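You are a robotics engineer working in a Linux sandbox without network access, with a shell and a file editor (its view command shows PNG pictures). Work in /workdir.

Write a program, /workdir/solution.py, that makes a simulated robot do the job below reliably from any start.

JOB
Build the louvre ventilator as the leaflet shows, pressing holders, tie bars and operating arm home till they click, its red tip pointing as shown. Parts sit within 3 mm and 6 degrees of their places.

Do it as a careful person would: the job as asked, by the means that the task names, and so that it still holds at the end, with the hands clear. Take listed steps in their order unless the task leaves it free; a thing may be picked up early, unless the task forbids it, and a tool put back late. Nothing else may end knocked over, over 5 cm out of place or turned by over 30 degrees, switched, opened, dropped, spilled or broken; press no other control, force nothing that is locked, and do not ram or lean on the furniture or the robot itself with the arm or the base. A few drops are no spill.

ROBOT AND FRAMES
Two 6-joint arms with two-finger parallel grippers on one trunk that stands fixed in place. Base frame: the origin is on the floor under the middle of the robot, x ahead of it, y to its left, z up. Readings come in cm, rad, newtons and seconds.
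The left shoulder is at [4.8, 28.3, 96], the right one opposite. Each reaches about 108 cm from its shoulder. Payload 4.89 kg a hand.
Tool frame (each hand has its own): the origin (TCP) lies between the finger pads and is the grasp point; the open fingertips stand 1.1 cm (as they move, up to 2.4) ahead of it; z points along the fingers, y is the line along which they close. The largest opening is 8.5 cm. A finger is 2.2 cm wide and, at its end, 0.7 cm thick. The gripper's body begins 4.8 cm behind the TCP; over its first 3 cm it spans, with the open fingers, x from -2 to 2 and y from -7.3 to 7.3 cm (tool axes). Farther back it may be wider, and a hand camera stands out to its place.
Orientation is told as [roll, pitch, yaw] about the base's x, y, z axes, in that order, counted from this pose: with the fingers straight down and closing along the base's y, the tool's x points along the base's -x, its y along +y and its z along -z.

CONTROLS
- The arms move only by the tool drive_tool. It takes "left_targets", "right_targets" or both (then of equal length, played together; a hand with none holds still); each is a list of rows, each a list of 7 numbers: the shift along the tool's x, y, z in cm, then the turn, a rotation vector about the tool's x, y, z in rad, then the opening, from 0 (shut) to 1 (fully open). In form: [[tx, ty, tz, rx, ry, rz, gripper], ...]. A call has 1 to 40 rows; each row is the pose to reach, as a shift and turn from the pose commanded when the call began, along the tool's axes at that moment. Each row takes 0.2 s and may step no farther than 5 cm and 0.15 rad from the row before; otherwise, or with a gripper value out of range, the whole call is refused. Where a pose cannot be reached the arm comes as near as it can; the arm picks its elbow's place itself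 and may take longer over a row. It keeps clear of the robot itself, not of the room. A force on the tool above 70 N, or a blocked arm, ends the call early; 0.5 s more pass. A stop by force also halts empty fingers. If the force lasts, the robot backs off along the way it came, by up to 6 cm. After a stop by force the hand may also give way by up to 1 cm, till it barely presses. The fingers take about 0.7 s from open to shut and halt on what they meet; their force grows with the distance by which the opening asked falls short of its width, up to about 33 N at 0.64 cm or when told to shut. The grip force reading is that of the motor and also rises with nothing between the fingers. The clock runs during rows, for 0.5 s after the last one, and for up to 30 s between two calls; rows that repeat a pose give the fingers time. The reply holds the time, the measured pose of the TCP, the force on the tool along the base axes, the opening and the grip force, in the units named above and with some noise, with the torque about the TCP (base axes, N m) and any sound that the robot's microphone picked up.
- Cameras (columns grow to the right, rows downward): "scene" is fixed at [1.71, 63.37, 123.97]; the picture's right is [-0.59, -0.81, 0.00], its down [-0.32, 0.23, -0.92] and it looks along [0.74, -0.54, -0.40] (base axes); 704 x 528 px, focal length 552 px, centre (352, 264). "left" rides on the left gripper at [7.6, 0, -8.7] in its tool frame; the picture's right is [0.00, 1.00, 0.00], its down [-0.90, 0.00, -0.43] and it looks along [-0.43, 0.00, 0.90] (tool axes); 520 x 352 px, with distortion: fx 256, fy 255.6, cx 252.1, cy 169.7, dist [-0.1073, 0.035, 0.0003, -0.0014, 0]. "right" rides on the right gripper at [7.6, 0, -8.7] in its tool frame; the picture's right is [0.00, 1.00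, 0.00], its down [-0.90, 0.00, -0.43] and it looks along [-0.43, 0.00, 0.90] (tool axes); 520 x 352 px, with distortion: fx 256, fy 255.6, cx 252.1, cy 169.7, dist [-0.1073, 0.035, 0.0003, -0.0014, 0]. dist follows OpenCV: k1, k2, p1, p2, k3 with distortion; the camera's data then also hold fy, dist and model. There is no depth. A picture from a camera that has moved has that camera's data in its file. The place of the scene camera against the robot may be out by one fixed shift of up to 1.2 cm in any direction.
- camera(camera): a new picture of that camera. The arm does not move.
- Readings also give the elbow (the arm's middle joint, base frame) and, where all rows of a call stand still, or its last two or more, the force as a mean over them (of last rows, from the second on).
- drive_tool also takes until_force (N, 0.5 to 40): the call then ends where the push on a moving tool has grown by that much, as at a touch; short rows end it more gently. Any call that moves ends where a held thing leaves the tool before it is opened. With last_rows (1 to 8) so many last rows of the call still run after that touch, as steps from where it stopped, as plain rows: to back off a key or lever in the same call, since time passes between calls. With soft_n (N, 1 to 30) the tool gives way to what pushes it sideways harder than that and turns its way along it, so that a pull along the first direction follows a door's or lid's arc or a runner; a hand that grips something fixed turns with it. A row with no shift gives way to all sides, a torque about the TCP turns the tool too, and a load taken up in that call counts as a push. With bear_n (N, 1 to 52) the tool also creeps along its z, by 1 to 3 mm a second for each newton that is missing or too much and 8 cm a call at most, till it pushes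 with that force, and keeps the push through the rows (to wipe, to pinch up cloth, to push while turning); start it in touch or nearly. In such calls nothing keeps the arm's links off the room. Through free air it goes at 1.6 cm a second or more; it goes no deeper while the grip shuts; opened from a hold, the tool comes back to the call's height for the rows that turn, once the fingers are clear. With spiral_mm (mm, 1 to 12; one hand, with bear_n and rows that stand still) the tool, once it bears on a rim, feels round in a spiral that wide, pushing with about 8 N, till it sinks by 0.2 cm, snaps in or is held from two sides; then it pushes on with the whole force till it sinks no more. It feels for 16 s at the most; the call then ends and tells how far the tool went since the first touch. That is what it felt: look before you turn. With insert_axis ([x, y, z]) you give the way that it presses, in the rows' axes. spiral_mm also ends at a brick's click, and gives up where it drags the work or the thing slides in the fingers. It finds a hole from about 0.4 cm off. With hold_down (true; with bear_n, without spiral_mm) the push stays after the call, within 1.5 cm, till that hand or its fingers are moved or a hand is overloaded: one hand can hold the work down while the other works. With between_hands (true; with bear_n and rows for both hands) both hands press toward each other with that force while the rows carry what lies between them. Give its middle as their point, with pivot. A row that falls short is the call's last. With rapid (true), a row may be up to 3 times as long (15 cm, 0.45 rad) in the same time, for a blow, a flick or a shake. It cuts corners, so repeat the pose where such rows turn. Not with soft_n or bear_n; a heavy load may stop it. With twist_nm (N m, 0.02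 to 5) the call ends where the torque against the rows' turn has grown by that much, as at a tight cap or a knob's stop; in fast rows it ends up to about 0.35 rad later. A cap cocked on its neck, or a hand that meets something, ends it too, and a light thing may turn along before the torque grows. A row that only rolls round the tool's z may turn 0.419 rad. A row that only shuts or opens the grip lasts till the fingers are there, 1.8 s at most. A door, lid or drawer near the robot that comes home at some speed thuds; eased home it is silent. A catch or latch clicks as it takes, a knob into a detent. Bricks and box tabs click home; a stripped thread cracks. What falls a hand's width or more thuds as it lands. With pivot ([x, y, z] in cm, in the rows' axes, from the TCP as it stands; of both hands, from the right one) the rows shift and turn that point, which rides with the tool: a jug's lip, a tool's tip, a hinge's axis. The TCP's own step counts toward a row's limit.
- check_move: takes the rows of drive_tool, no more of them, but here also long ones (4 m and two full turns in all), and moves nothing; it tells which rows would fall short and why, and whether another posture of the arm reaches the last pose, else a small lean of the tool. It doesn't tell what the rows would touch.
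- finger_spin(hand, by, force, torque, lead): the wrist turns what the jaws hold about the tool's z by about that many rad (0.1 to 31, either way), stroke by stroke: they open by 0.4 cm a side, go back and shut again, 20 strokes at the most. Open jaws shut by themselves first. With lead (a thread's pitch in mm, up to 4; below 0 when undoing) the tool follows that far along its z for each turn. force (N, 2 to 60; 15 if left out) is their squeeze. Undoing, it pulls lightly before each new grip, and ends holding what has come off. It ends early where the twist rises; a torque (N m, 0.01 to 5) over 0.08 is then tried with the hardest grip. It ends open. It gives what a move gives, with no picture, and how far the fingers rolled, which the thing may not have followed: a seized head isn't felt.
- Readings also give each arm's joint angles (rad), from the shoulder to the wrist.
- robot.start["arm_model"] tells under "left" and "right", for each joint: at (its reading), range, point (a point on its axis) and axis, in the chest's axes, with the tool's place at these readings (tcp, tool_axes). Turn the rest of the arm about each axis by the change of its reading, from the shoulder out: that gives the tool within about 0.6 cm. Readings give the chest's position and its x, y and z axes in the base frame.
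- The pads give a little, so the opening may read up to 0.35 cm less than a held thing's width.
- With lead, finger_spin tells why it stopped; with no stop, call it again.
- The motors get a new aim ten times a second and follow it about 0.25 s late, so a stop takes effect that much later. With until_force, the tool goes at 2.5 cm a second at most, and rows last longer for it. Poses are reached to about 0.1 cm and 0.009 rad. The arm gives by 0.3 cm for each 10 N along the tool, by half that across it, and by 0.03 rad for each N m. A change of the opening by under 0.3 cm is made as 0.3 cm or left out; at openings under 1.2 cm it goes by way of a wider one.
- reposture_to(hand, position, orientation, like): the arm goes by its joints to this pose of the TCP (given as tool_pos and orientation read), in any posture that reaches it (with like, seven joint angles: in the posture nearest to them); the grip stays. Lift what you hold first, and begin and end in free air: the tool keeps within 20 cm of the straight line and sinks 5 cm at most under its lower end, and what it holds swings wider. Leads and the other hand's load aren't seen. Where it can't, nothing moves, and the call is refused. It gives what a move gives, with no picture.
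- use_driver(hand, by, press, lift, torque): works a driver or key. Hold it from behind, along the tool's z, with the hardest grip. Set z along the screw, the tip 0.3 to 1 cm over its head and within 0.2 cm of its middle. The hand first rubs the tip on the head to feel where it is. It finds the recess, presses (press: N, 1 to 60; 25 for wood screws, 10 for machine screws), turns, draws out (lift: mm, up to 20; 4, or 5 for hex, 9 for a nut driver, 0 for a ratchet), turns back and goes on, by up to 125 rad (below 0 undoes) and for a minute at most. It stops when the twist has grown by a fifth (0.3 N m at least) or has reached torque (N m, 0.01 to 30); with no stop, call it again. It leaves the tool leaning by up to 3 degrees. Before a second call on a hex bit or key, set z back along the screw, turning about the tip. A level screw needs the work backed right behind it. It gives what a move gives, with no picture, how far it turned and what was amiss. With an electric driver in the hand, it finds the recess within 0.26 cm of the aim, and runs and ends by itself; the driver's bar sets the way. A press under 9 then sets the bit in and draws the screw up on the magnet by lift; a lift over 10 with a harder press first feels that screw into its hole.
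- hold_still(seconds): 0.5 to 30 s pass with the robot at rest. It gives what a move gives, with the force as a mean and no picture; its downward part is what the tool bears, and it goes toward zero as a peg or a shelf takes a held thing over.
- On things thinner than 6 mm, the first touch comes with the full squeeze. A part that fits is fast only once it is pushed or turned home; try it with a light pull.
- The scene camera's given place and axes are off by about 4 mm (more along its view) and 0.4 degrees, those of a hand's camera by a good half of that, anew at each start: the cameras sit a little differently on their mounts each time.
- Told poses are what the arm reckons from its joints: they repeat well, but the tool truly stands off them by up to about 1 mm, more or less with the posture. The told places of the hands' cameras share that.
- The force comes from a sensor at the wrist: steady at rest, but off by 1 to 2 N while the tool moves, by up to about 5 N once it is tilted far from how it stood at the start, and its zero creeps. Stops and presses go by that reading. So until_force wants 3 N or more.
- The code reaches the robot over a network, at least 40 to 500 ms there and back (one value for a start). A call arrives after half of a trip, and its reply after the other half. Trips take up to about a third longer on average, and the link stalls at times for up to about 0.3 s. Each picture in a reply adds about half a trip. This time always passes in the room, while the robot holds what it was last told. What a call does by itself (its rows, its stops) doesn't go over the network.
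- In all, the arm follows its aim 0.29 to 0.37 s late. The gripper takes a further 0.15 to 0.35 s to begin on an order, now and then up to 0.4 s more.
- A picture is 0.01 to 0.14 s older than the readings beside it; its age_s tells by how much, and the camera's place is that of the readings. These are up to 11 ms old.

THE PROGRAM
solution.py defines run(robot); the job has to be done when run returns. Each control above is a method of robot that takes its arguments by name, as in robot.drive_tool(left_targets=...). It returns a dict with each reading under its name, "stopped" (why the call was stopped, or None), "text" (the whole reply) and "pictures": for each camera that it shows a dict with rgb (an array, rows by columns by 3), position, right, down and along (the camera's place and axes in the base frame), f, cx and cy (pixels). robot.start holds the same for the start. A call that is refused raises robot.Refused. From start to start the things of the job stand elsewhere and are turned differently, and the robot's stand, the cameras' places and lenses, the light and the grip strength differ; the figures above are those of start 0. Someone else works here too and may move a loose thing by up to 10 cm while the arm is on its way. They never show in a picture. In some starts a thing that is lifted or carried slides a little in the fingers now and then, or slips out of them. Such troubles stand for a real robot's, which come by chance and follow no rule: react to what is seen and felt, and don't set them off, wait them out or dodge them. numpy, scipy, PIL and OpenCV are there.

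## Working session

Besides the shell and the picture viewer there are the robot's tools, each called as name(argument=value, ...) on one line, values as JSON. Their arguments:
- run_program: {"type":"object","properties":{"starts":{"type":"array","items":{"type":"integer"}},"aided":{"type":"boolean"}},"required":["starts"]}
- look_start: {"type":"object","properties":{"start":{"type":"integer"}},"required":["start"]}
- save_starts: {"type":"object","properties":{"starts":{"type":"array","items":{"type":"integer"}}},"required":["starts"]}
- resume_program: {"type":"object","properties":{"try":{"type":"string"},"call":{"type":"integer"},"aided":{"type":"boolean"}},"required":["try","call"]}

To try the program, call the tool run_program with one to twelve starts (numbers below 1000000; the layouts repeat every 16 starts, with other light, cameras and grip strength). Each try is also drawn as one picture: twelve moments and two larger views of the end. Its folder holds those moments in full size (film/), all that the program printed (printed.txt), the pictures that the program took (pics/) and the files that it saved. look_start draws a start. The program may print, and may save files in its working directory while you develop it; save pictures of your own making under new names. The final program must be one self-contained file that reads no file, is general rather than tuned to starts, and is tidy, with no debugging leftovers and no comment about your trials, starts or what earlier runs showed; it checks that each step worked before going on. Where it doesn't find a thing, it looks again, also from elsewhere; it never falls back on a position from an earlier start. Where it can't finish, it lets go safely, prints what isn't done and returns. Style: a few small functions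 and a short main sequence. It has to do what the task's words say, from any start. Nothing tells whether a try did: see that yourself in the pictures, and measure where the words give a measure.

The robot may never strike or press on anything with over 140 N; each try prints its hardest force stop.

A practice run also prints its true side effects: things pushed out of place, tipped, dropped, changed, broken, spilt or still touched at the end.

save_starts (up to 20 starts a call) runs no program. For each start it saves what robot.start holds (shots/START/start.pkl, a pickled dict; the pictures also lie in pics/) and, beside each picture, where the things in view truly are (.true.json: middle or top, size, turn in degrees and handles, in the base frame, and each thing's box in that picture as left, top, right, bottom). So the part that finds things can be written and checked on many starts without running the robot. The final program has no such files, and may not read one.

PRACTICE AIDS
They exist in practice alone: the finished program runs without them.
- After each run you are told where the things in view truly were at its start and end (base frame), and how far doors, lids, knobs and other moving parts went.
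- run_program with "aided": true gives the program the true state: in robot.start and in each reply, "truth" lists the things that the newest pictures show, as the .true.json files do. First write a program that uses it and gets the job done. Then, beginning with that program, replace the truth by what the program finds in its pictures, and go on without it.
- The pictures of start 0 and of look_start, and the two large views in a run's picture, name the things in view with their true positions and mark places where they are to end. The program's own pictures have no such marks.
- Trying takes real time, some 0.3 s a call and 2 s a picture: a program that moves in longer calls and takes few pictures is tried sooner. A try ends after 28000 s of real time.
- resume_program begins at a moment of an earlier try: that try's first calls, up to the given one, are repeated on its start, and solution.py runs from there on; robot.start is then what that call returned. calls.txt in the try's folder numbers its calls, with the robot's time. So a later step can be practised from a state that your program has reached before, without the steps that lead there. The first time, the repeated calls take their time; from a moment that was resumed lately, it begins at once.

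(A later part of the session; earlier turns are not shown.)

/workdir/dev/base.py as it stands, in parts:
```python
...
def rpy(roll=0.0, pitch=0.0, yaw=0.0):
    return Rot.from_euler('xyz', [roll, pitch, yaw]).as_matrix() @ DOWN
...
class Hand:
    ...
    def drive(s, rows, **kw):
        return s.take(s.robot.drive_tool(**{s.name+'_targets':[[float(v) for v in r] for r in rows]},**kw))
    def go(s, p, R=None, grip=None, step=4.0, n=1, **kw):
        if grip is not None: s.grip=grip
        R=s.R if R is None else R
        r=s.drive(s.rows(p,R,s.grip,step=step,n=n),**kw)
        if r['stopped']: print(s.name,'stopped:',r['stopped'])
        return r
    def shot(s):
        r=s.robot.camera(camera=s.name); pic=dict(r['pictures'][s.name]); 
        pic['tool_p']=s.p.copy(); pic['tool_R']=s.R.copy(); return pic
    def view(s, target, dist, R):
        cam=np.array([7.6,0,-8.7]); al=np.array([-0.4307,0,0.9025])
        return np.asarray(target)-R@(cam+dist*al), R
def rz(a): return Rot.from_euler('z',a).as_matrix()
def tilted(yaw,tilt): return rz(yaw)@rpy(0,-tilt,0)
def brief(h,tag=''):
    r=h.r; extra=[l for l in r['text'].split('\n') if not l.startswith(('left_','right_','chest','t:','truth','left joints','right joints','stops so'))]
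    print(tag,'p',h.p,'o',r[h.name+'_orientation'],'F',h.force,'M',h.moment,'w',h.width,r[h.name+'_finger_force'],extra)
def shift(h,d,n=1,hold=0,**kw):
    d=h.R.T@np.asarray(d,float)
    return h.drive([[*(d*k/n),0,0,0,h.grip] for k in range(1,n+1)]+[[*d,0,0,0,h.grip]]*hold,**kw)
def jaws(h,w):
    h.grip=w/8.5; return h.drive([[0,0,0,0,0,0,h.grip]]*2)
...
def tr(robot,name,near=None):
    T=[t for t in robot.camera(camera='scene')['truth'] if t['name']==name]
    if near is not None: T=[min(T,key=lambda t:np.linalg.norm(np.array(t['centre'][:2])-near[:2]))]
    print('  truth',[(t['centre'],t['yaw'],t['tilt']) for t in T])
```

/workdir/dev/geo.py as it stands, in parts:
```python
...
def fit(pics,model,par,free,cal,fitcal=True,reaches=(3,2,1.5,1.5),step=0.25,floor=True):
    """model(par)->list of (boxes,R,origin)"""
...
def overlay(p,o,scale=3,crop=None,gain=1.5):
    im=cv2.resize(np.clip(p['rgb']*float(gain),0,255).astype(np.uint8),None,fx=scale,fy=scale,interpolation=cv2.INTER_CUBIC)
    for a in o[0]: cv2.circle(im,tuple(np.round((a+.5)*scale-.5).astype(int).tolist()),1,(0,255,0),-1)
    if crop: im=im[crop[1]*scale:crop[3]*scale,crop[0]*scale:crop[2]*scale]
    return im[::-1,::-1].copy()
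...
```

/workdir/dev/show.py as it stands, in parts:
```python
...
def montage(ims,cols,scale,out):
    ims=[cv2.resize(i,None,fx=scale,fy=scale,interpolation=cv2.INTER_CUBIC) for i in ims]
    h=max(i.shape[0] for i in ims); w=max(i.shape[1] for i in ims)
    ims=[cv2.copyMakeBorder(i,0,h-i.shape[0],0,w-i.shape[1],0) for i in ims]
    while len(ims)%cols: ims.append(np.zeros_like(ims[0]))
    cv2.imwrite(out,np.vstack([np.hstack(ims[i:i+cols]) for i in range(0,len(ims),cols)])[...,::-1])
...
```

run_program(starts=[0], aided=true)

```text
start 0: the program ran to its end; ended at 176 s after 129 calls; force stops 0; side effects: none; picture: runs/005_start0/film.png
truly, at the start (base frame, cm): frosted slat middle [73.7, 53.0, 78.6], turned -98.0 degrees; frosted slat middle [73.1, 49.1, 78.6], turned -98.0 degrees; frosted slat middle [72.5, 45.1, 78.6], turned -98.0 degrees; frosted slat middle [71.9, 41.2, 78.6], turned -98.0 degrees; frosted slat middle [71.3, 37.2, 78.6], turned -98.0 degrees; blade holder middle [65.7, -13.3, 80.0], turned -103.0 degrees; blade holder middle [64.6, -17.8, 80.0], turned -103.0 degrees; blade holder middle [70.5, -14.5, 80.0], turned -103.0 degrees; blade holder middle [69.5, -18.9, 80.0], turned -103.0 degrees; blade holder middle [75.4, -15.6, 80.0], turned -103.0 degrees; blade holder middle [74.3, -20.1, 80.0], turned -103.0 degrees; blade holder middle [80.3, -16.7, 80.0], turned -103.0 degrees; blade holder middle [79.2, -21.2, 80.0], turned -103.0 degrees; blade holder middle [85.1, -17.9, 80.0], turned -103.0 degrees; blade holder middle [84.1, -22.4, 80.0], turned -103.0 degrees; tie bar middle [77.5, -27.0, 74.5], turned 0.0 degrees
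truly, at the end (base frame, cm): frosted slat middle [73.7, 53.0, 78.6], turned -98.0 degrees; frosted slat middle [73.1, 49.1, 78.6], turned -98.0 degrees; frosted slat middle [72.5, 45.1, 78.6], turned -98.0 degrees; frosted slat middle [71.9, 41.2, 78.6], turned -98.0 degrees; frosted slat middle [71.3, 37.2, 78.6], turned -98.0 degrees; blade holder middle [88.4, -3.4, 80.1], turned -90.0 degrees; blade holder middle [88.4, 3.3, 80.1], turned -90.0 degrees; blade holder middle [82.0, 11.8, 75.6], turned 175.0 degrees; blade holder middle [65.7, -3.4, 80.1], turned -90.0 degrees; blade holder middle [75.4, -15.6, 80.0], turned -103.0 degrees; blade holder middle [74.3, -20.1, 80.0], turned -103.0 degrees; blade holder middle [80.3, -16.7, 80.0], turned -103.0 degrees; blade holder middle [79.2, -21.2, 80.0], turned -103.0 degrees; blade holder middle [85.1, -17.9, 80.0], turned -103.0 degrees; blade holder middle [84.1, -22.4, 80.0], turned -103.0 degrees; tie bar middle [77.5, -27.0, 74.5], turned 0.0 degrees
] o [0.004, -0.544, -0.002] F [-0.6 -1.5  0.4] M [ 0.19 -0.09  0.15] w 3.05 0.1 []
  truth [([82.1, 11.8, 75.6], 175.0, 103)]
at p [ 69.52 -19.01  82.99] o [-0.005, -0.518, -0.234] F [-0.2 -1.6  0.6] M [ 0.22 -0.03  0.13] w 2.45 0.2 []
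shut p [ 69.52 -19.02  82.99] o [-0.005, -0.518, -0.234] F [-0.3 -1.5  0.5] M [ 0.2  -0.05  0.11] w 1.37 33.2 []
above p [65.68 -3.53 85.34] o [-0.005, -0.52, 0.004] F [-0.6 -1.7  0.2] M [ 0.2  -0.09  0.14] w 1.37 32.2 []
  truth [([65.6, -3.5, 82.4], -90.0, 0)]
down0 p [65.69 -3.5  84.81] o [-0.005, -0.52, 0.004] F [-1.  -1.6  0.6] M [ 0.21 -0.1   0.15] w 1.37 33.1 []
down1 p [65.72 -3.42 84.33] o [0.0, -0.523, 0.0] F [0.9 0.6 1.4] M [ 0.31 -0.23  0.08] w 1.37 32.7 []
down2 p [65.72 -3.41 83.94] o [-0.002, -0.523, 0.002] F [0.4 0.2 4.2] M [ 0.23 -0.09  0.09] w 1.37 32.9 []
down3 p [65.68 -3.44 83.64] o [0.002, -0.527, 0.0] F [0.8 1.1 7.6] M [ 0.3  -0.17  0.09] w 1.37 32.5 []
down4 p [65.69 -3.44 83.56] o [0.002, -0.527, 0.0] F [0.1 0.5 9.9] M [ 0.28 -0.18  0.11] w 1.37 32.9 []
down5 p [65.69 -3.44 83.26] o [0.002, -0.527, 0.0] F [0.3 0.7 9.6] M [ 0.29 -0.18  0.11] w 1.37 33.9 []
down6 p [65.7  -3.43 83.09] o [0.0, -0.525, 0.0] F [ 1.   0.8 12.2] M [ 0.2  -0.02  0.09] w 1.37 32.9 ['heard: snap']
down7 p [65.7  -3.43 83.09] o [0.0, -0.525, 0.0] F [-0.3  0.5 17.1] M [ 0.19 -0.02  0.1 ] w 1.37 32.9 []
down8 p [65.7  -3.43 83.09] o [0.0, -0.525, 0.0] F [-0.2 -0.2 20.7] M [0.2  0.07 0.12] w 1.37 32.7 []
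down9 p [65.71 -3.42 83.08] o [0.0, -0.531, 0.0] F [-1.  -0.8 26.6] M [0.15 0.07 0.12] w 1.37 32.3 []
down10 p [65.7  -3.42 83.07] o [0.0, -0.532, 0.0] F [-2.1 -1.1 30.3] M [ 0.12 -0.01  0.09] w 1.37 32.6 []
down11 p [65.7  -3.42 83.06] o [0.002, -0.538, 0.0] F [-3.1 -2.3 36.3] M [ 0.17 -0.1   0.13] w 1.37 32.5 []
down12 p [65.7  -3.41 83.03] o [0.002, -0.543, -0.002] F [-3.6 -2.5 39.5] M [ 0.12 -0.18  0.12] w 1.37 32.5 []
down13 p [65.7  -3.41 82.83] o [0.002, -0.546, -0.002] F [-3.2 -2.8 40.1] M [ 0.09 -0.17  0.11] w 1.37 32.7 []
down14 p [65.72 -3.41 82.6 ] o [0.0, -0.548, -0.002] F [-2.3 -4.6 39.8] M [ 0.09 -0.33  0.1 ] w 1.37 32.6 []
down15 p [65.73 -3.4  82.35] o [0.0, -0.548, -0.002] F [-1.7 -4.6 40.1] M [ 0.09 -0.25  0.11] w 1.37 32.8 []
  truth [([65.7, -3.4, 80.1], -90.0, 0)]
relax p [65.78 -3.42 82.36] o [0.0, -0.536, 0.0] F [ 1.2  0.7 11.3] M [ 0.19 -0.43  0.09] w 1.37 32.6 []
open p [65.77 -3.42 82.36] o [0.0, -0.538, 0.0] F [-0.8 -1.2  0.3] M [ 0.14 -0.12  0.12] w 3.05 0.0 []
  truth [([65.7, -3.4, 80.1], -90.0, 0)]
```

```bash
cd /workdir; sed 's/ M \[[^]]*\]//; s/ o \[[^]]*\]//; s/  */ /g' runs/005_start0/printed.txt | grep -v "^down1[1-5]\|^at\|^shut\|^open\|^relax" | head -46
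```

```text
above p [88.3 -3.46 85.29] F [-0.5 -0.5 0.1] w 1.37 32.5 []
 truth [([88.3, -3.5, 82.3], -90.0, 0)]
down0 p [88.36 -3.38 84.75] F [-1.4 -1.4 -0.2] w 1.37 33.2 []
down1 p [88.34 -3.41 84.31] F [-1.1 -1.7 1.2] w 1.37 32.8 []
down2 p [88.33 -3.4 84.13] F [-1. -2. 6.9] w 1.37 32.4 []
down3 p [88.32 -3.42 83.69] F [-1.3 -2.1 6.2] w 1.37 32.5 []
down4 p [88.32 -3.41 83.69] F [-2.3 -2.6 10.3] w 1.37 33.4 []
down5 p [88.35 -3.4 83.6 ] F [-2.3 -2.6 14. ] w 1.37 32.4 []
down6 p [88.34 -3.37 83.48] F [-2.6 -2.8 16.6] w 1.37 32.9 []
down7 p [88.34 -3.37 83.48] F [-3.5 -3.2 19.9] w 1.37 32.6 []
down8 p [88.34 -3.36 83.47] F [-3.6 -4.1 23. ] w 1.37 32.9 []
down9 p [88.36 -3.39 83.04] F [-2.5 -3. 20. ] w 1.37 32.9 ['heard: snap']
down10 p [88.35 -3.4 83.03] F [ 0.3 -2.3 23.5] w 1.37 32.7 []
 truth [([88.4, -3.4, 80.1], -90.0, 0)]
 truth [([88.4, -3.4, 80.1], -90.0, 0)]
above p [88.35 3.4 85.25] F [-1.1 -1.3 0. ] w 1.37 32.9 []
 truth [([88.4, 3.4, 82.3], -90.0, 0)]
down0 p [88.32 3.38 84.82] F [-0.6 -1.6 0. ] w 1.37 32.9 []
down1 p [88.35 3.35 84.3 ] F [-0.6 -1.5 0.5] w 1.37 32.6 []
down2 p [88.29 3.35 84.05] F [-1.4 -2.6 4.7] w 1.37 32.6 []
down3 p [88.3 3.35 83.61] F [-1.2 -2.4 7. ] w 1.37 32.4 []
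down4 p [88.3 3.35 83.56] F [-1.5 -2.7 9.4] w 1.37 32.8 []
down5 p [88.31 3.33 83.48] F [-1.7 -3. 11.9] w 1.37 32.8 []
down6 p [88.34 3.33 83.06] F [-0.7 -3. 9.9] w 1.37 33.0 ['heard: snap']
down7 p [88.34 3.33 83.05] F [-2.2 -3.7 14.4] w 1.37 32.6 []
down8 p [88.33 3.32 83.05] F [-2.7 -4.1 17.2] w 1.37 33.0 []
down9 p [88.32 3.32 83.05] F [-3. -5.1 21.7] w 1.37 32.5 []
down10 p [88.32 3.31 83.05] F [-3.1 -5. 25. ] w 1.37 33.1 []
 truth [([88.3, 3.3, 80.1], -90.0, 0)]
 truth [([88.4, 3.3, 80.1], -90.0, 1)]
above p [88.5 9.98 85.3 ] F [-0.7 -1.6 -0.3] w 1.37 33.1 []
 truth [([88.6, 10.0, 82.3], -90.0, 0)]
down0 p [88.52 9.97 84.78] F [-0.7 -1.2 0.5] w 1.37 33.0 []
down1 p [88.52 9.99 84.66] F [-2.1 -1.9 6.5] w 1.37 32.7 []
down2 p [88.5 9.99 84.66] F [-2.9 -2.7 12.5] w 1.37 32.6 []
down3 p [88.49 9.97 84.65] F [-4.9 -3.1 21.6] w 1.37 32.8 []
down4 p [88.47 9.99 84.65] F [-4.5 -3.6 23.4] w 1.37 32.9 []
down5 p [88.47 10. 84.65] F [-4.9 -4.2 28.2] w 1.37 32.8 []
down6 p [88.52 9.98 84.64] F [-4.8 -4.3 30.9] w 1.37 32.7 []
down7 p [88.57 9.99 84.62] F [-4.2 -5.1 33.7] w 1.37 32.7 []
down8 p [88.66 9.96 84.59] F [-3.8 -5.2 37.4] w 1.37 32.5 []
down9 p [88.67 9.97 84.51] F [-1.9 -4.7 40. ] w 1.37 32.8 []
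down10 p [88.69 9.98 84.29] F [-1.8 -4.7 38.9] w 1.37 32.8 []
 truth [([88.7, 10.0, 81.7], -90.0, 1)]
 truth [([82.1, 11.8, 75.6], 175.0, 103)]
above p [65.68 -3.53 85.34] F [-0.6 -1.7 0.2] w 1.37 32.2 []
```

```bash
cd /workdir; cat > solution.py <<'EOF'
import sys; sys.path.insert(0,'/workdir/dev')
from base import *
def run(robot):
    L,R=Hand(robot,'left'),Hand(robot,'right')
    R.go([50,-50,105])
    pics={}
    yaw=-0.23
    B=np.array([74.883,-17.87,0])
    order=[(k,s) for k in range(-2,3) for s in (1,-1)]
    socks=[(1,b) for b in (2,1,0,-1,-2)]+[(-1,b) for b in (2,1,0,-1,-2)]
    for n,((k,s),(a,b)) in enumerate(zip(order,socks)):
        H=L if n<2 else R; th=np.radians(30)
        if n==2: L.go([L.p[0],L.p[1],100]); L.go([50,50,105],rpy())
        G=B+rz(yaw)@[5*k,2.3*s,83.0]; Rg=tilted(yaw,th)
        H.go(G+[0,0,13],Rg,grip=2.4/8.5); H.go(G+[0,0,5],Rg)
        H.go(G,Rg,step=2)
        jaws(H,0); g=H.p-G
        shift(H,[0,0,13],4)
        Rp=tilted(0,th); S=np.array([77.03+11.3*a,9.96+6.7*b,83.1])+g*[1,0,1]
        H.go(S+[0,0,13],Rp); H.go(S+[0,0,2.0],Rp); H.go(S+[0,0,2.0],Rp); pics[f'above{n}']=H.shot(); t=H.r['t']
        if n in (1,3): shift(H,[0.25,0.1,0])
        H.drive([[0,0,0,0,0,0,0]]*3,bear_n=32,spiral_mm=4,insert_axis=(H.R.T@[0,0,-1]).tolist()); brief(H,f'{n} spiral {H.r["t"]-t:.1f}s {(H.p-S).round(2)}')
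        H.go(H.p); brief(H,'  relax')
        jaws(H,3); shift(H,[0,0,13],4); tr(robot,'blade holder',S)
    R.go([50,-50,105],rpy())
    for i,(t,d,y) in enumerate([([78,11,80],28,0),([76,11,80],25,1.2),([76,11,80],25,-1.2),([72.5,45,80],22,-0.14),([72.5,45,80],22,1.3),([72.5,45,80],22,-1.5)]):
        p,Rm=L.view(t,d,rz(y)@rpy()); L.go(p,Rm); pics[f'v{i}']=L.shot()
    L.go([70,40,100],rpy())
    pickle.dump(pics,open('x.pkl','wb'))
EOF
```

```text
(no output)
```

run_program(starts=[0], aided=true)

```text
start 0: the program ran to its end; ended at 278 s after 159 calls; force stops 0; side effects: none; picture: runs/006_start0/film.png
truly, at the start (base frame, cm): frosted slat middle [73.7, 53.0, 78.6], turned -98.0 degrees; frosted slat middle [73.1, 49.1, 78.6], turned -98.0 degrees; frosted slat middle [72.5, 45.1, 78.6], turned -98.0 degrees; frosted slat middle [71.9, 41.2, 78.6], turned -98.0 degrees; frosted slat middle [71.3, 37.2, 78.6], turned -98.0 degrees; blade holder middle [65.7, -13.3, 80.0], turned -103.0 degrees; blade holder middle [64.6, -17.8, 80.0], turned -103.0 degrees; blade holder middle [70.5, -14.5, 80.0], turned -103.0 degrees; blade holder middle [69.5, -18.9, 80.0], turned -103.0 degrees; blade holder middle [75.4, -15.6, 80.0], turned -103.0 degrees; blade holder middle [74.3, -20.1, 80.0], turned -103.0 degrees; blade holder middle [80.3, -16.7, 80.0], turned -103.0 degrees; blade holder middle [79.2, -21.2, 80.0], turned -103.0 degrees; blade holder middle [85.1, -17.9, 80.0], turned -103.0 degrees; blade holder middle [84.1, -22.4, 80.0], turned -103.0 degrees; tie bar middle [77.5, -27.0, 74.5], turned 0.0 degrees
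truly, at the end (base frame, cm): frosted slat middle [73.7, 53.0, 78.6], turned -98.0 degrees; frosted slat middle [73.1, 49.1, 78.6], turned -98.0 degrees; frosted slat middle [72.5, 45.1, 78.6], turned -98.0 degrees; frosted slat middle [71.9, 41.2, 78.6], turned -98.0 degrees; frosted slat middle [71.3, 37.2, 78.6], turned -98.0 degrees; blade holder middle [88.4, 23.4, 80.1], turned -90.0 degrees; blade holder middle [88.5, 16.7, 80.1], turned -90.0 degrees; blade holder middle [88.4, 10.0, 80.1], turned -90.0 degrees; blade holder middle [88.4, 3.3, 80.1], turned -90.0 degrees; blade holder middle [88.4, -3.4, 80.1], turned -90.0 degrees; blade holder middle [65.8, 23.4, 80.1], turned -90.0 degrees; blade holder middle [65.8, 16.7, 80.1], turned -90.0 degrees; blade holder middle [65.7, 10.1, 80.1], turned -90.0 degrees; blade holder middle [65.7, 3.4, 80.1], turned -90.0 degrees; blade holder middle [65.8, -3.2, 80.1], turned -90.0 degrees; tie bar middle [77.5, -27.0, 74.5], turned 0.0 degrees
], -90.0, 0)]
5 spiral 4.8s [ 0.03 -0.02 -0.02] p [65.79 23.34 83.  ] o [0.002, -0.525, 0.0] F [ 0.1 -1.7  2. ] M [0.24 0.05 0.14] w 1.37 32.5 ['the right tool went since the first touch: [0.04, -0.01, -1.11]', 'heard: snap', 'stopped in row 3 (right hand): it sank and bears again, or is held from two sides; the commanded pose is now the measured one']
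  relax p [65.79 23.35 83.  ] o [0.0, -0.525, 0.002] F [ 0.2 -1.9  0.8] M [ 0.24 -0.01  0.15] w 1.37 32.4 []
  truth [([65.8, 23.4, 80.1], -90.0, 0)]
6 spiral 4.4s [ 0.04  0.04 -0.02] p [65.79 16.7  83.07] o [-0.006, -0.533, 0.005] F [-1.4 -2.5  2.8] M [ 0.21 -0.09  0.12] w 1.37 33.5 ['the right tool went since the first touch: [0.03, 0.02, -1.02]', 'heard: snap', 'stopped in row 3 (right hand): it sank and bears again, or is held from two sides; the commanded pose is now the measured one']
  relax p [65.79 16.7  83.07] o [-0.006, -0.533, 0.005] F [-0.9 -1.9  1. ] M [ 0.21 -0.11  0.12] w 1.37 33.1 []
  truth [([65.7, 16.7, 80.1], -90.0, 0)]
7 spiral 6.4s [-0.    0.09  0.02] p [65.78 10.05 83.11] o [-0.014, -0.529, 0.002] F [-1.1 -1.5  1.9] M [ 0.23 -0.17  0.12] w 1.37 33.0 ['the right tool went since the first touch: [-0.02, 0.09, -1.09]', 'heard: snap', 'stopped in row 3 (right hand): it sank and bears again, or is held from two sides; the commanded pose is now the measured one']
  relax p [65.79 10.05 83.11] o [-0.016, -0.527, 0.004] F [-0.9 -1.5  0.3] M [ 0.19 -0.2   0.12] w 1.37 32.7 []
  truth [([65.7, 10.0, 80.1], -90.0, 1)]
8 spiral 8.4s [-0.03  0.26 -0.  ] p [65.68  3.52 83.07] o [-0.011, -0.527, 0.005] F [-0.3 -2.6  1.9] M [ 0.18 -0.16  0.11] w 1.37 33.0 ['the right tool went since the first touch: [-0.07, 0.28, -1.11]', 'heard: snap', 'stopped in row 3 (right hand): it sank and bears again, or is held from two sides; the commanded pose is now the measured one']
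  relax p [65.68  3.52 83.07] o [-0.012, -0.527, 0.005] F [-0.5 -1.9  0.6] M [ 0.18 -0.15  0.12] w 1.37 32.6 []
  truth [([65.6, 3.5, 80.1], -90.0, 1)]
9 spiral 9.3s [ 0.14  0.28 -0.01] p [65.88 -3.16 83.08] o [-0.03, -0.526, 0.019] F [-1.6 -1.4  2. ] M [ 0.17 -0.23  0.13] w 1.37 32.4 ['the right tool went since the first touch: [0.13, 0.22, -1.14]', 'heard: snap', 'stopped in row 3 (right hand): it sank and bears again, or is held from two sides; the commanded pose is now the measured one']
  relax p [65.88 -3.16 83.08] o [-0.03, -0.525, 0.017] F [-1.2 -1.7  1. ] M [ 0.18 -0.14  0.11] w 1.37 32.5 []
  truth [([65.8, -3.2, 80.1], -90.0, 2)]
```

```bash
cd /workdir; sed 's/ M \[[^]]*\]//; s/ o \[[^]]*\]//; s/  */ /g; s/; the commanded.*//' runs/006_start0/printed.txt | grep spiral | head -5 | cut -c1-200; cd dev; cat > fit_slat.py <<'EOF'
from geo import *; from show import *
P=pickle.load(open('../runs/006_start0/x.pkl','rb')); P0=pickle.load(open('../runs/002_start0/explore0.pkl','rb'))
par,cal=pickle.load(open('frame2.pkl','rb')); par['hl']=.3
par,cal,o=fit([P0[k] for k in('frame','farsock','nearsock','slats')]+[P[k] for k in('v0','v1','v2')],frame_model,par,['x','y','yaw'],np.zeros(6),reaches=(5,3,2,1.5),step=.4)
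pickle.dump(cal,open('calL0.pkl','wb'))
def slats(q):
    B=[[-11,11,k*4-.2,k*4+.2,.8,q['top']] for k in range(-2,3)]
    for s in(1,-1): B.append([*sorted([s*q['r0'],s*q['r1']]),-q['rv'],q['rv'],0,q['rh']])
    return [(B,rz(q['yaw']),np.array([q['x'],q['y'],74.]))]
q=dict(x=72.5,y=45.1,yaw=-.14,top=8.4,r0=6,r1=8,rv=9.2,rh=2.6)
pics=[P[k] for k in('v3','v4','v5')]+[P0['slats']]
q,_,o=fit(pics,slats,q,list(q),cal,False,reaches=(6,4,3,2,1.5),step=.5)
montage([overlay(pics[0],o[0],1),overlay(pics[1],o[1],1),P['v0']['rgb'][::-1,::-1],P['v1']['rgb'][::-1,::-1]],2,1.4,'../view/a.png')
EOF
python3 fit_slat.py; tail -1 ../runs/006_start0/calls.txt
```

```text
0 spiral 5.1s [-0.01 0.05 -0.03] p [88.29 23.41 83.07] F [-2.3 -0.8 4.5] w 1.37 32.8 ['the left tool went since the first touch: [-0.03, -0.01, -1.1]', 'heard: snap', 'stopped in row 3 (left hand): it
1 spiral 5.5s [ 0.2 0.03 -0.03] p [88.49 16.69 83.05] F [-5.7 -0.7 3.6] w 1.37 32.7 ['the left tool went since the first touch: [0.02, -0.05, -1.01]', 'heard: snap', 'stopped in row 3 (left hand): it 
2 spiral 6.6s [ 0.12 0.16 -0.03] p [88.46 10.12 83.12] F [-3. -3.5 2.8] w 1.37 33.1 ['the right tool went since the first touch: [0.06, 0.16, -1.07]', 'heard: snap', 'stopped in row 3 (right hand): it
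3 spiral 8.3s [ 0. -0.03 -0.04] p [88.24 3.23 83.03] F [-0.6 -1.3 3.3] w 1.37 33.1 ['the right tool went since the first touch: [-0.24, -0.12, -1.63]', 'heard: snap', 'stopped in row 3 (right hand): i
4 spiral 4.8s [ 0.04 -0.01 -0.07] p [88.39 -3.45 83.1 ] F [-1.9 -2.1 3.4] w 1.37 32.8 ['the right tool went since the first touch: [0.01, 0.0, -1.14]', 'heard: snap', 'stopped in row 3 (right hand): i
n 6466 med 0.309 {'x': 77.097, 'y': 10.007, 'yaw': 0.0} cal [0.0401, -0.1862, -0.0724, -0.0017, 0.0067, 0.0018]
n 2736 med 0.315 {'x': 72.565, 'y': 45.121, 'yaw': -0.148, 'top': 8.336, 'r0': 6.1, 'r1': 7.862, 'rv': 9.443, 'rh': 2.883} cal [0.0401, -0.1862, -0.0724, -0.0017, 0.0067, 0.0018]
159 278.1 s drive_tool
```

View /workdir/view/a.png

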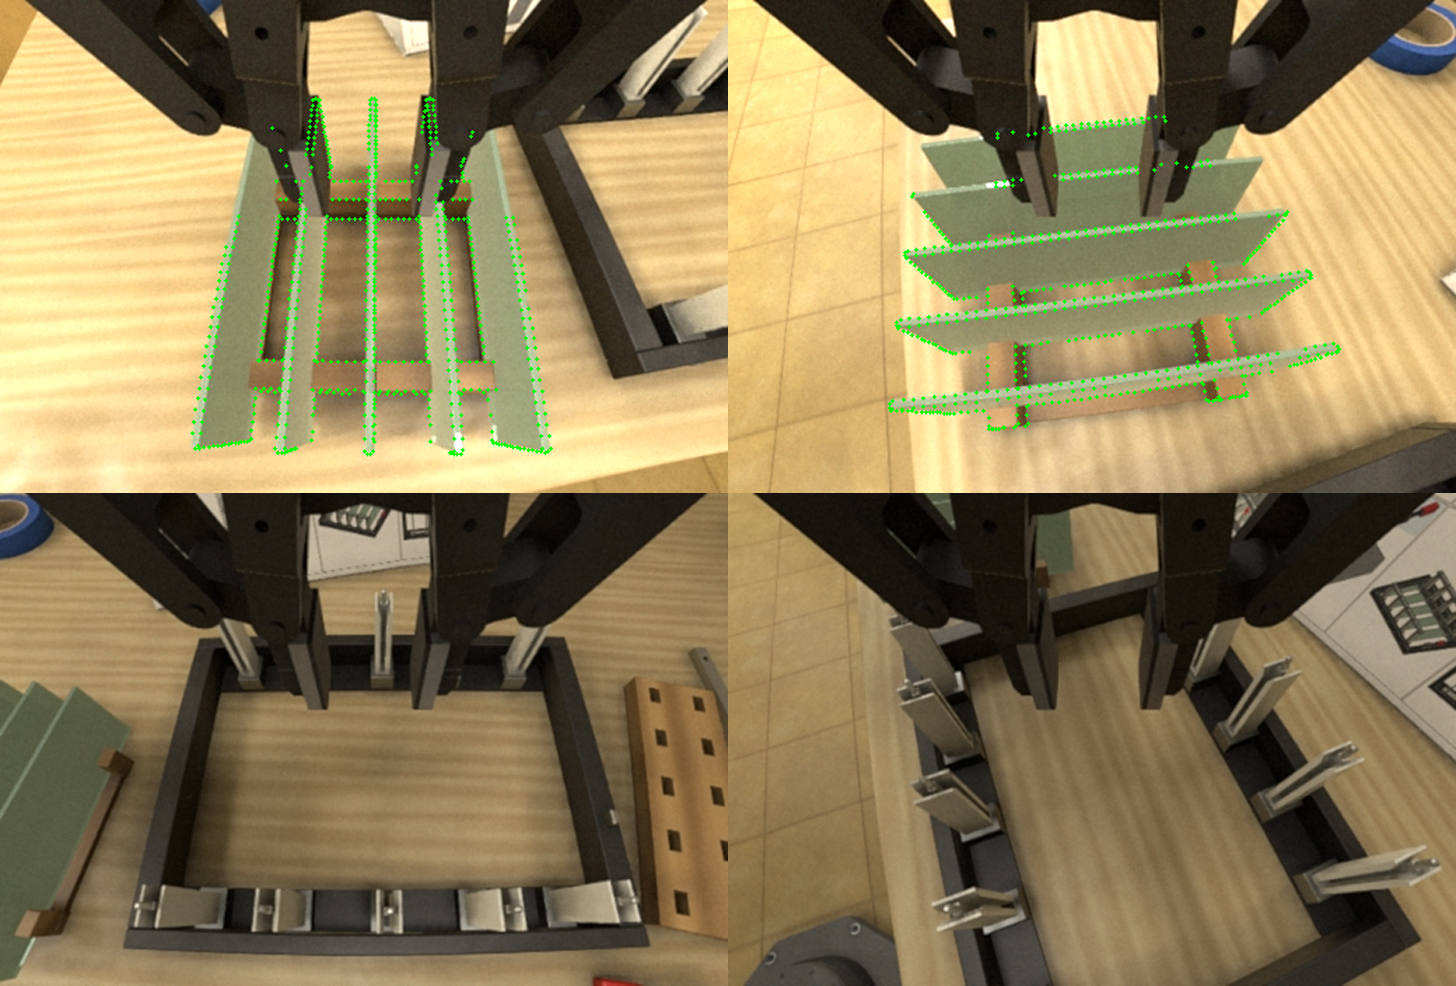

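```bash
cd /workdir; cat > solution.py <<'EOF'
import sys; sys.path.insert(0,'/workdir/dev')
from base import *
def run(robot):
    L,R=Hand(robot,'left'),Hand(robot,'right')
    print(list(robot.start.keys())[-4:])
    pics={}
    yaw=-0.146
    B=np.array([72.5,45.1,0])
    offs=[(0,0),(0.15,0),(0,0.25),(-0.28,0),(0,0)]
    for n in range(5):
        H=L; th=np.radians(0); b=n-2
        G=B+rz(yaw)@[0,4*(n-2),81.4]; Rg=tilted(yaw,th)
        H.go([*G[:2],95],Rg,grip=1.8/8.5); H.go(G+[0,0,5],Rg); pics[f'pre{n}']=H.shot()
        H.go(G,Rg,step=2); brief(H,'at')
        jaws(H,0); g=H.p-G; brief(H,'shut')
        shift(H,[0,0,14],4,2); brief(H,'lift'); tr(robot,'frosted slat',H.p)
        Rp=tilted(0,th); S=np.array([77.07+offs[n][0],10.0+6.7*b+offs[n][1],81.4+85.6-74.8])+g*[1,0,1]
        H.go(S+[0,0,3],Rp); H.go(S+[0,0,.5],Rp); H.go(S+[0,0,.5],Rp); pics[f'above{n}']=H.shot(); tr(robot,'frosted slat',H.p); brief(H,'above')
        for k in range(8):
            r=shift(H,[0,0,-1 if k<4 else -2],2,until_force=8); brief(H,f'down{k}')
            if r['stopped']: break
        tr(robot,'frosted slat',S)
        if H.p[2]>85:
            H.drive([[0,0,0,0,0,0,0]]*3,bear_n=8,spiral_mm=4); brief(H,'spiral')
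            r=shift(H,[0,0,-9],5,until_force=8); brief(H,'down')
        jaws(H,2); shift(H,[0,0,10],4); tr(robot,'frosted slat',S)
    L.go([50,50,105],rpy())
    pickle.dump(pics,open('x.pkl','wb'))
EOF
cat > dev/pr.sh <<'EOF'
#!/bin/bash
# short form of the newest printed.txt
d=$(ls -d /workdir/runs/* | tail -1)
sed 's/  */ /g; s/; the commanded pose is now the measured one//; s/(the readings are from after the stop)//' $d/printed.txt | cut -c1-${1:-220}
EOF
chmod +x dev/pr.sh
```

```text
(no output)
```

resume_program(try="006_start0", call=159, aided=true)

```text
start 0: the program ran to its end; ended at 454 s after 114 calls; force stops 0; side effects: none; picture: runs/007_start0/film.png
truly, at the start (base frame, cm): frosted slat middle [73.7, 53.0, 78.6], turned -98.0 degrees; frosted slat middle [73.1, 49.1, 78.6], turned -98.0 degrees; frosted slat middle [72.5, 45.1, 78.6], turned -98.0 degrees; frosted slat middle [71.9, 41.2, 78.6], turned -98.0 degrees; frosted slat middle [71.3, 37.2, 78.6], turned -98.0 degrees; blade holder middle [65.7, -13.3, 80.0], turned -103.0 degrees; blade holder middle [64.6, -17.8, 80.0], turned -103.0 degrees; blade holder middle [70.5, -14.5, 80.0], turned -103.0 degrees; blade holder middle [69.5, -18.9, 80.0], turned -103.0 degrees; blade holder middle [75.4, -15.6, 80.0], turned -103.0 degrees; blade holder middle [74.3, -20.1, 80.0], turned -103.0 degrees; blade holder middle [80.3, -16.7, 80.0], turned -103.0 degrees; blade holder middle [79.2, -21.2, 80.0], turned -103.0 degrees; blade holder middle [85.1, -17.9, 80.0], turned -103.0 degrees; blade holder middle [84.1, -22.4, 80.0], turned -103.0 degrees; tie bar middle [77.5, -27.0, 74.5], turned 0.0 degrees
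truly, at the end (base frame, cm): frosted slat middle [77.1, 23.7, 80.4], turned -90.0 degrees; frosted slat middle [76.9, 16.9, 81.3], turned -90.0 degrees; frosted slat middle [77.1, 10.2, 80.4], turned -90.0 degrees; frosted slat middle [77.7, 3.3, 82.9], turned -91.0 degrees; frosted slat middle [76.7, -3.1, 81.0], turned -90.0 degrees; blade holder middle [88.3, 23.6, 80.1], turned -90.0 degrees; blade holder middle [88.7, 16.9, 80.2], turned -90.0 degrees; blade holder middle [88.3, 10.2, 80.1], turned -90.0 degrees; blade holder middle [88.6, 3.5, 80.2], turned -90.0 degrees; blade holder middle [88.5, -3.2, 80.2], turned -91.0 degrees; blade holder middle [65.8, 23.7, 80.1], turned -90.0 degrees; blade holder middle [65.2, 17.0, 80.2], turned -90.0 degrees; blade holder middle [65.7, 10.3, 80.1], turned -90.0 degrees; blade holder middle [65.6, 3.6, 80.1], turned -90.0 degrees; blade holder middle [65.0, -3.1, 80.2], turned -90.0 degrees; tie bar middle [77.5, -27.0, 74.5], turned 0.0 degrees
 0.05] w 0.41 29.1 ["stopped in row 2 (left hand): the force on the tool changed by as much as was asked; the commanded pose now lies on the row's line, as far along as the tool got"]
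  truth [([76.6, 16.7, 82.8], -90.0, 30)]
spiral p [76.84 17.   84.06] o [-0.002, -0.15, -0.01] F [-2.1  1.5  0.3] M [-0.06 -0.24 -0.04] w 0.41 29.5 ['the left tool went since the first touch: [-0.11, 0.26, -1.36]', 'stopped in row 3 (left hand): it sank and bears again, or is held from two sides; the commanded pose is now the measured one']
down p [76.86 16.99 84.01] o [-0.004, -0.147, -0.009] F [-0.4  0.  -2. ] M [ 0.02 -0.1   0.  ] w 0.41 29.6 ["stopped in row 1 (left hand): the force on the tool changed by as much as was asked; the commanded pose now lies on the row's line, as far along as the tool got"]
  truth [([76.9, 16.9, 81.4], -91.0, 20)]
at p [73.62 52.97 81.38] o [0.002, 0.002, -0.145] F [0.3 0.9 0.6] M [-0.11  0.07 -0.01] w 1.68 0.0 []
shut p [73.62 52.98 81.4 ] o [-0.005, 0.005, -0.146] F [-1.1  2.2  0.5] M [-0.2  -0.12 -0.02] w 0.41 29.8 []
lift p [73.56 52.93 95.39] o [-0.005, 0.002, -0.147] F [-0.2  1.2 -1.3] M [-0.13  0.   -0.02] w 0.41 29.5 []
  truth [([73.6, 52.9, 92.6], -98.0, 0)]
  truth [([77.0, 23.3, 89.9], -90.0, 0)]
above p [76.97 23.36 92.72] o [-0.003, 0.005, -0.002] F [ 0.1  0.7 -2. ] M [-0.08  0.03 -0.02] w 0.41 29.3 []
down0 p [77.   23.32 91.7 ] o [-0.003, 0.005, -0.002] F [-0.2  1.2 -1.3] M [-0.14 -0.02 -0.02] w 0.41 29.2 []
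down1 p [77.05 23.32 90.98] o [-0.003, 0.003, -0.002] F [-1.5  1.2  3.3] M [-0.14 -0.29 -0.02] w 0.41 29.7 []
down2 p [77.06 23.32 90.98] o [-0.004, 0.002, -0.002] F [-0.5  1.   0.2] M [-0.18 -0.3  -0.05] w 0.41 29.8 ["stopped in row 2 (left hand): the force on the tool changed by as much as was asked; the commanded pose now lies on the row's line, as far along as the tool got"]
  truth [([77.1, 23.3, 88.2], -90.0, 0)]
spiral p [77.01 23.67 83.17] o [0.014, -0.023, -0.002] F [-1.1  0.4 -0.3] M [-0.03 -0.21 -0.04] w 0.41 29.5 ['the left tool went since the first touch: [-0.04, 0.3, -7.8]', 'stopped in row 3 (left hand): it sank and bears again, or is held from two sides; the commanded pose is now the measured one']
down p [77.01 23.67 83.16] o [0.014, -0.024, -0.002] F [-0.7  0.8  0.7] M [-0.1   0.02 -0.02] w 0.41 29.0 ["stopped in row 1 (left hand): the force on the tool changed by as much as was asked; the commanded pose now lies on the row's line, as far along as the tool got"]
  truth [([77.1, 23.7, 80.4], -90.0, 0)]
```

```bash
cd /workdir; dev/pr.sh | sed 's/ o \[[^]]*\]//' | head -48
```

```text
['chest axes', 'truth', 'pictures', 'arm_model']
at p [71.38 37.16 81.38] F [0.1 0.9 0.3] M [-0.12 0.02 0. ] w 1.85 0.0 []
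shut p [71.38 37.21 81.4 ] F [-0.3 0.9 0.1] M [-0.13 -0.03 -0.04] w 0.41 30.0 []
lift p [71.42 37.17 95.44] F [ 0.6 1. -1.8] M [-0.16 0.09 -0.01] w 0.41 29.6 []
 truth [([71.3, 37.1, 92.7], -98.0, 0)]
 truth [([76.9, -3.5, 90.0], -90.0, 0)]
above p [77.06 -3.42 92.74] F [ 0.5 0.6 -1.3] M [-0.08 0.09 -0.03] w 0.41 29.5 []
down0 p [77.05 -3.41 91.71] F [ 0.6 0.6 -1.1] M [-0.06 0.08 -0.01] w 0.41 29.6 []
down1 p [77.07 -3.42 90.83] F [1.1 0.2 1.4] M [-0.09 0.3 0.01] w 0.41 29.4 []
down2 p [77.1 -3.44 89.87] F [1.3 1.1 2.8] M [-0.19 0.42 0.03] w 0.41 29.5 []
down3 p [77.13 -3.45 88.92] F [1.9 0.4 3.1] M [-0.27 0.42 0.11] w 0.41 30.0 []
down4 p [77.13 -3.39 86.82] F [ 1.7 -0.4 3.1] M [-0.13 0.45 0.14] w 0.41 29.7 []
down5 p [77.17 -3.33 85.26] F [ 0.8 1. -0.3] M [-0.1 -0.01 0. ] w 0.41 30.0 ["stopped in row 2 (left hand): the force on the tool changed by as much as was asked; the commanded pose now lies on 
 truth [([76.8, -3.4, 82.7], -90.0, 29)]
spiral p [76.91 -2.94 83.59] F [-3.7 -4.4 6.4] M [-0.37 -0.13 -0.19] w 0.41 29.7 ['the left tool went since the first touch: [-0.21, 0.48, -1.64]']
down p [76.93 -2.93 83.59] F [-1.2 -2.6 -0.3] M [-0.29 -0.03 -0.24] w 0.41 29.3 ["stopped in row 1 (left hand): the force on the tool changed by as much as was asked; the commanded pose now lies
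 truth [([76.7, -2.9, 81.1], -90.0, 18)]
at p [71.93 41.15 81.38] F [0.7 1.3 0.4] M [-0.17 0.11 -0.03] w 1.68 0.0 []
shut p [71.93 41.15 81.38] F [1. 1.4 0.4] M [-0.12 0.05 0. ] w 0.41 29.3 []
lift p [71.89 41.13 95.46] F [ 0.7 0.9 -2.1] M [-0.12 0.11 -0.02] w 0.41 29.5 []
 truth [([71.9, 41.1, 92.6], -98.0, 0)]
 truth [([77.2, 3.2, 89.9], -90.0, 0)]
above p [77.29 3.22 92.62] F [ 0.8 1.1 -0.8] M [-0.15 0.12 -0.03] w 0.41 29.7 []
down0 p [77.24 3.21 91.68] F [-0.2 0.5 -1.2] M [-0.11 0.03 -0.05] w 0.41 29.3 []
down1 p [77.27 3.19 90.99] F [-0.3 0.5 3.5] M [-0.14 -0.38 -0.04] w 0.41 29.1 []
down2 p [77.26 3.19 90.98] F [ 0.6 0.6 -0.2] M [-0.09 0.02 -0.03] w 0.41 29.6 ["stopped in row 2 (left hand): the force on the tool changed by as much as was asked; the commanded pose now lies on t
 truth [([77.2, 3.1, 88.2], -90.0, 0)]
spiral p [77.17 3.4 86.23] F [-2. 0.6 2.8] M [-0.13 -0.44 -0.07] w 0.41 29.8 ['the left tool went since the first touch: [-0.08, 0.18, -4.74]']
down p [77.16 3.34 85.46] F [-0.8 0.3 2.6] M [-0.07 0.1 -0.05] w 0.41 30.0 ["stopped in row 2 (left hand): the force on the tool changed by as much as was asked; the commanded pose now lies on t
 truth [([77.7, 3.4, 82.9], -91.0, 31)]
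at p [72.41 45.13 81.45] F [-0.1 1.3 0.3] M [-0.17 0. 0. ] w 1.68 0.1 []
shut p [72.41 45.15 81.46] F [-0.1 2.4 0. ] M [-0.28 -0.01 0.01] w 0.41 29.5 []
lift p [72.47 45.07 95.43] F [ 0.3 1.2 -2.1] M [-0.16 0.04 -0.03] w 0.41 29.7 []
 truth [([72.6, 45.0, 92.6], -98.0, 0)]
 truth [([77.1, 10.2, 89.9], -90.0, 0)]
above p [77.01 10.26 92.72] F [ 0. 1.3 -1.5] M [-0.15 -0.01 -0.01] w 0.41 29.2 []
down0 p [77.02 10.27 91.71] F [ 0.1 1.2 -1. ] M [-0.15 0.04 -0.01] w 0.41 29.6 []
down1 p [77.03 10.25 90.75] F [ 0. 1. -0.7] M [-0.11 0.02 -0.02] w 0.41 29.1 []
down2 p [77. 10.26 89.75] F [-0.4 1.7 -1.5] M [-0.21 -0.03 -0.02] w 0.41 30.0 []
down3 p [77.02 10.28 88.69] F [ 0. 0.1 -0.7] M [-0.01 0.01 -0.03] w 0.41 29.8 []
down4 p [77.02 10.27 86.72] F [-0.2 0.6 -2.2] M [-0.06 -0.01 -0.01] w 0.41 29.0 []
down5 p [77.03 10.27 84.66] F [ 0.2 1.7 -0.6] M [-0.22 0.03 -0.01] w 0.41 29.9 []
down6 p [77.02 10.27 83.28] F [-2.7 1.6 3.8] M [-0.09 -0.01 -0.02] w 0.41 29.6 ["stopped in row 2 (left hand): the force on the tool changed by as much as was asked; the commanded pose now lies o
 truth [([77.1, 10.2, 80.4], -90.0, 0)]
 truth [([77.1, 10.2, 80.4], -90.0, 0)]
at p [73.12 49.02 81.4 ] F [0.2 1.1 0.9] M [-0.13 0.04 -0.02] w 1.68 0.0 []
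shut p [73.11 49.03 81.4 ] F [0.5 1.8 0.6] M [-0.11 0.05 -0.02] w 0.41 29.8 []
lift p [73.1 49.03 95.38] F [-0.2 0.5 -1.2] M [-0.04 -0.02 -0.02] w 0.41 29.7 []
```

```bash
cd /workdir; cat > solution.py <<'EOF'
import sys; sys.path.insert(0,'/workdir/dev')
from base import *
def run(robot):
    L,H=Hand(robot,'left'),Hand(robot,'right')
    L.go([50,50,105])
    pics={}
    for n,(G,yaw,S) in enumerate([([77.47,-27.16,76.6],0.005,[65.72,10.0,88.2]),([76.65,-44.04,76.6],np.arctan2(-23.44,12.57),[88.35,10.0,88.2])]):
        G=np.array(G);S=np.array(S);Rg=tilted(yaw,0)
        if n==1: G=G+rz(yaw)@[-6.7,0,0]; S=S+[0,-6.7,0]
        H.go([*G[:2],92],Rg,grip=3/8.5); H.go(G+[0,0,5],Rg); pics[f'pre{n}']=H.shot()
        H.go(G,Rg,step=2); brief(H,'at'); jaws(H,0); brief(H,'shut')
        shift(H,[0,0,14],4,2); brief(H,'lift')
        Rp=tilted(np.pi/2,0)
        H.go([75,-10,91],tilted(0.3,0)); H.go(S+[0,0,2],Rp); H.go(S+[0,0,.4],Rp); H.go(S+[0,0,.4],Rp); pics[f'above{n}']=H.shot(); brief(H,'above')
        if n==0: tr(robot,'tie bar')
        for k in range(14):
            r=shift(H,[0,0,-.3],2,2); brief(H,f'down{k}')
            if H.force[2]>30 or abs(H.moment[0])>.6: break
        if n==0: tr(robot,'tie bar')
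        pics[f'in{n}']=H.shot()
        H.go(H.p); jaws(H,3); shift(H,[0,0,8],4); pics[f'after{n}']=H.shot(); H.go([75,-10,95],tilted(0.3,0))
    yaw=1.403; hub=np.array([58.369,-13.742,76.6]); G=hub+rz(yaw)@[0,0,0]; Rg=tilted(yaw,0)
    H.go([*G[:2],92],Rg,grip=3/8.5); H.go(G+[0,0,5],Rg); H.go(G,Rg,step=2); brief(H,'at'); jaws(H,0); brief(H,'shut')
    shift(H,[0,0,14],4,2)
    S=np.array([77.03-3.8,9.96-17.95,76.6+4.8]); Rp=tilted(0,0)
    H.go(S+[0,0,9],Rp); H.go(S+[0,0,.4],Rp); H.go(S+[0,0,.4],Rp); pics['armabove']=H.shot(); brief(H,'above')
    for k in range(14):
        r=shift(H,[0,0,-.3],2,2); brief(H,f'down{k}')
        if H.force[2]>30: break
    H.go(H.p); jaws(H,3); shift(H,[0,0,10],4); pics['armafter']=H.shot()
    H.go([58,5,92],rpy(),grip=0); H.go([60,10,78.5])
    for k in range(8):
        shift(H,[.5,0,0],2,2); brief(H,'push')
        if abs(H.force[0])>25: break
    shift(H,[-3,0,0]); shift(H,[0,0,15],4)
    pickle.dump(pics,open('x.pkl','wb'))
EOF
```

```text
(no output)
```

resume_program(try="006_start0", call=159, aided=true)

```text
start 0: the program ran to its end; ended at 422 s after 96 calls; force stops 0; side effects: none; picture: runs/008_start0/film.png
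truly, at the start (base frame, cm): frosted slat middle [73.7, 53.0, 78.6], turned -98.0 degrees; frosted slat middle [73.1, 49.1, 78.6], turned -98.0 degrees; frosted slat middle [72.5, 45.1, 78.6], turned -98.0 degrees; frosted slat middle [71.9, 41.2, 78.6], turned -98.0 degrees; frosted slat middle [71.3, 37.2, 78.6], turned -98.0 degrees; blade holder middle [65.7, -13.3, 80.0], turned -103.0 degrees; blade holder middle [64.6, -17.8, 80.0], turned -103.0 degrees; blade holder middle [70.5, -14.5, 80.0], turned -103.0 degrees; blade holder middle [69.5, -18.9, 80.0], turned -103.0 degrees; blade holder middle [75.4, -15.6, 80.0], turned -103.0 degrees; blade holder middle [74.3, -20.1, 80.0], turned -103.0 degrees; blade holder middle [80.3, -16.7, 80.0], turned -103.0 degrees; blade holder middle [79.2, -21.2, 80.0], turned -103.0 degrees; blade holder middle [85.1, -17.9, 80.0], turned -103.0 degrees; blade holder middle [84.1, -22.4, 80.0], turned -103.0 degrees; tie bar middle [77.5, -27.0, 74.5], turned 0.0 degrees
truly, at the end (base frame, cm): frosted slat middle [73.7, 53.0, 78.6], turned -98.0 degrees; frosted slat middle [73.1, 49.1, 78.6], turned -98.0 degrees; frosted slat middle [72.5, 45.1, 78.6], turned -98.0 degrees; frosted slat middle [71.9, 41.2, 78.6], turned -98.0 degrees; frosted slat middle [71.3, 37.2, 78.6], turned -98.0 degrees; blade holder middle [90.6, 23.4, 80.1], turned -91.0 degrees; blade holder middle [90.6, 16.7, 80.1], turned -90.0 degrees; blade holder middle [90.6, 10.0, 80.1], turned -90.0 degrees; blade holder middle [90.6, 3.3, 80.1], turned -90.0 degrees; blade holder middle [90.6, -3.4, 80.1], turned -90.0 degrees; blade holder middle [68.0, 23.5, 80.1], turned -90.0 degrees; blade holder middle [68.0, 16.8, 80.1], turned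 -90.0 degrees; blade holder middle [68.0, 10.1, 80.1], turned -91.0 degrees; blade holder middle [68.0, 3.4, 80.1], turned -90.0 degrees; blade holder middle [68.0, -3.3, 80.1], turned -90.0 degrees; tie bar middle [68.0, 10.1, 85.0], turned 90.0 degrees
.14 -0.11 -0.01] w 1.39 32.5 []
down10 p [86.17  1.09 86.96] o [-0.012, -0.016, 1.372] F [-1.3  1.   1.7] M [ 0.11 -0.23  0.  ] w 1.39 32.9 []
down11 p [86.11  1.08 86.64] o [-0.012, -0.014, 1.372] F [-0.5  0.5  1.4] M [ 0.17 -0.12  0.01] w 1.39 32.5 []
down12 p [86.15  1.06 86.42] o [-0.01, -0.014, 1.374] F [-1.3  0.6  4. ] M [ 0.2  -0.21  0.03] w 1.39 33.4 []
down13 p [86.17  1.09 86.38] o [-0.012, -0.014, 1.374] F [-1.8  0.6  7.3] M [ 0.16 -0.19  0.04] w 1.39 32.8 []
at p [ 58.39 -13.73  76.66] o [-0.002, -0.002, 1.401] F [-0.3  0.9 -0.4] M [-0.14 -0.03  0.  ] w 3.05 0.0 []
shut p [ 58.38 -13.74  76.68] o [-0.002, -0.002, 1.401] F [-0.4  0.6 -0.4] M [-0.09 -0.05 -0.01] w 1.61 32.3 []
above p [73.22 -7.97 81.78] o [0.0, 0.004, -0.005] F [-0.2  0.4 -1.3] M [-0.07 -0.03  0.02] w 1.61 33.2 []
down0 p [73.22 -7.98 81.44] o [0.0, 0.004, -0.005] F [-0.8  0.2 -1. ] M [-0.03 -0.1   0.  ] w 1.61 32.6 []
down1 p [73.23 -7.97 81.43] o [0.0, 0.005, -0.005] F [-2.2 -0.3  5.6] M [-0.09  0.01  0.  ] w 1.61 32.9 []
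down2 p [73.23 -7.97 81.43] o [0.0, 0.005, -0.005] F [-4.  -1.2 11.5] M [-0.08  0.09  0.01] w 1.61 33.2 []
down3 p [73.24 -7.97 81.43] o [0.0, 0.005, -0.005] F [-5.7 -1.6 17.4] M [-0.14  0.16  0.02] w 1.61 33.1 []
down4 p [73.24 -7.97 81.43] o [0.0, 0.007, -0.005] F [-7.4 -2.6 23.6] M [-0.12  0.24  0.02] w 1.61 32.4 []
down5 p [73.31 -7.97 81.36] o [0.0, 0.005, -0.005] F [-6.7 -2.9 25.2] M [-0.1   0.29  0.02] w 1.61 33.4 []
down6 p [73.4  -7.93 81.2 ] o [0.0, 0.0, -0.005] F [-4.5 -2.4 28.9] M [-0.07  0.16  0.01] w 1.61 32.7 []
down7 p [73.39 -7.92 81.19] o [0.0, -0.003, -0.006] F [-6.3 -2.6 34.6] M [-0.17  0.17 -0.02] w 1.61 32.6 []
push p [60.5   9.89 78.54] o [0.005, 0.0, 0.002] F [-1.1  0.  -0.5] M [-0.04 -0.17  0.  ] w 0.0 24.3 []
push p [60.94  9.99 78.54] o [0.005, 0.0, 0.002] F [-0.7  0.3  0.1] M [-0.08 -0.12  0.  ] w 0.0 23.8 []
push p [61.43  9.93 78.53] o [0.005, 0.0, 0.002] F [-0.8 -0.1 -0.1] M [ 0.01 -0.11  0.  ] w 0.0 23.6 []
push p [61.8   9.96 78.58] o [0.005, 0.002, 0.002] F [-5.1  0.4  0.8] M [-0.1  -0.09  0.  ] w 0.0 22.6 []
push p [62.36  9.96 78.6 ] o [0.005, 0.002, 0.003] F [-4.5  0.  -0.1] M [-0.02 -0.03  0.01] w 0.0 22.9 []
push p [62.79 10.01 78.56] o [0.005, 0.002, 0.003] F [-5.5  0.3  1.4] M [-0.11 -0.04  0.  ] w 0.0 22.3 []
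push p [63.41  9.97 78.53] o [0.005, 0.002, 0.003] F [-4.8 -0.1  1.2] M [-0.04 -0.06 -0.01] w 0.0 23.3 []
push p [63.88  9.97 78.62] o [0.005, 0.002, 0.003] F [-4.3 -0.6  0.9] M [ 0.1   0.07 -0.01] w 0.0 23.1 []
```

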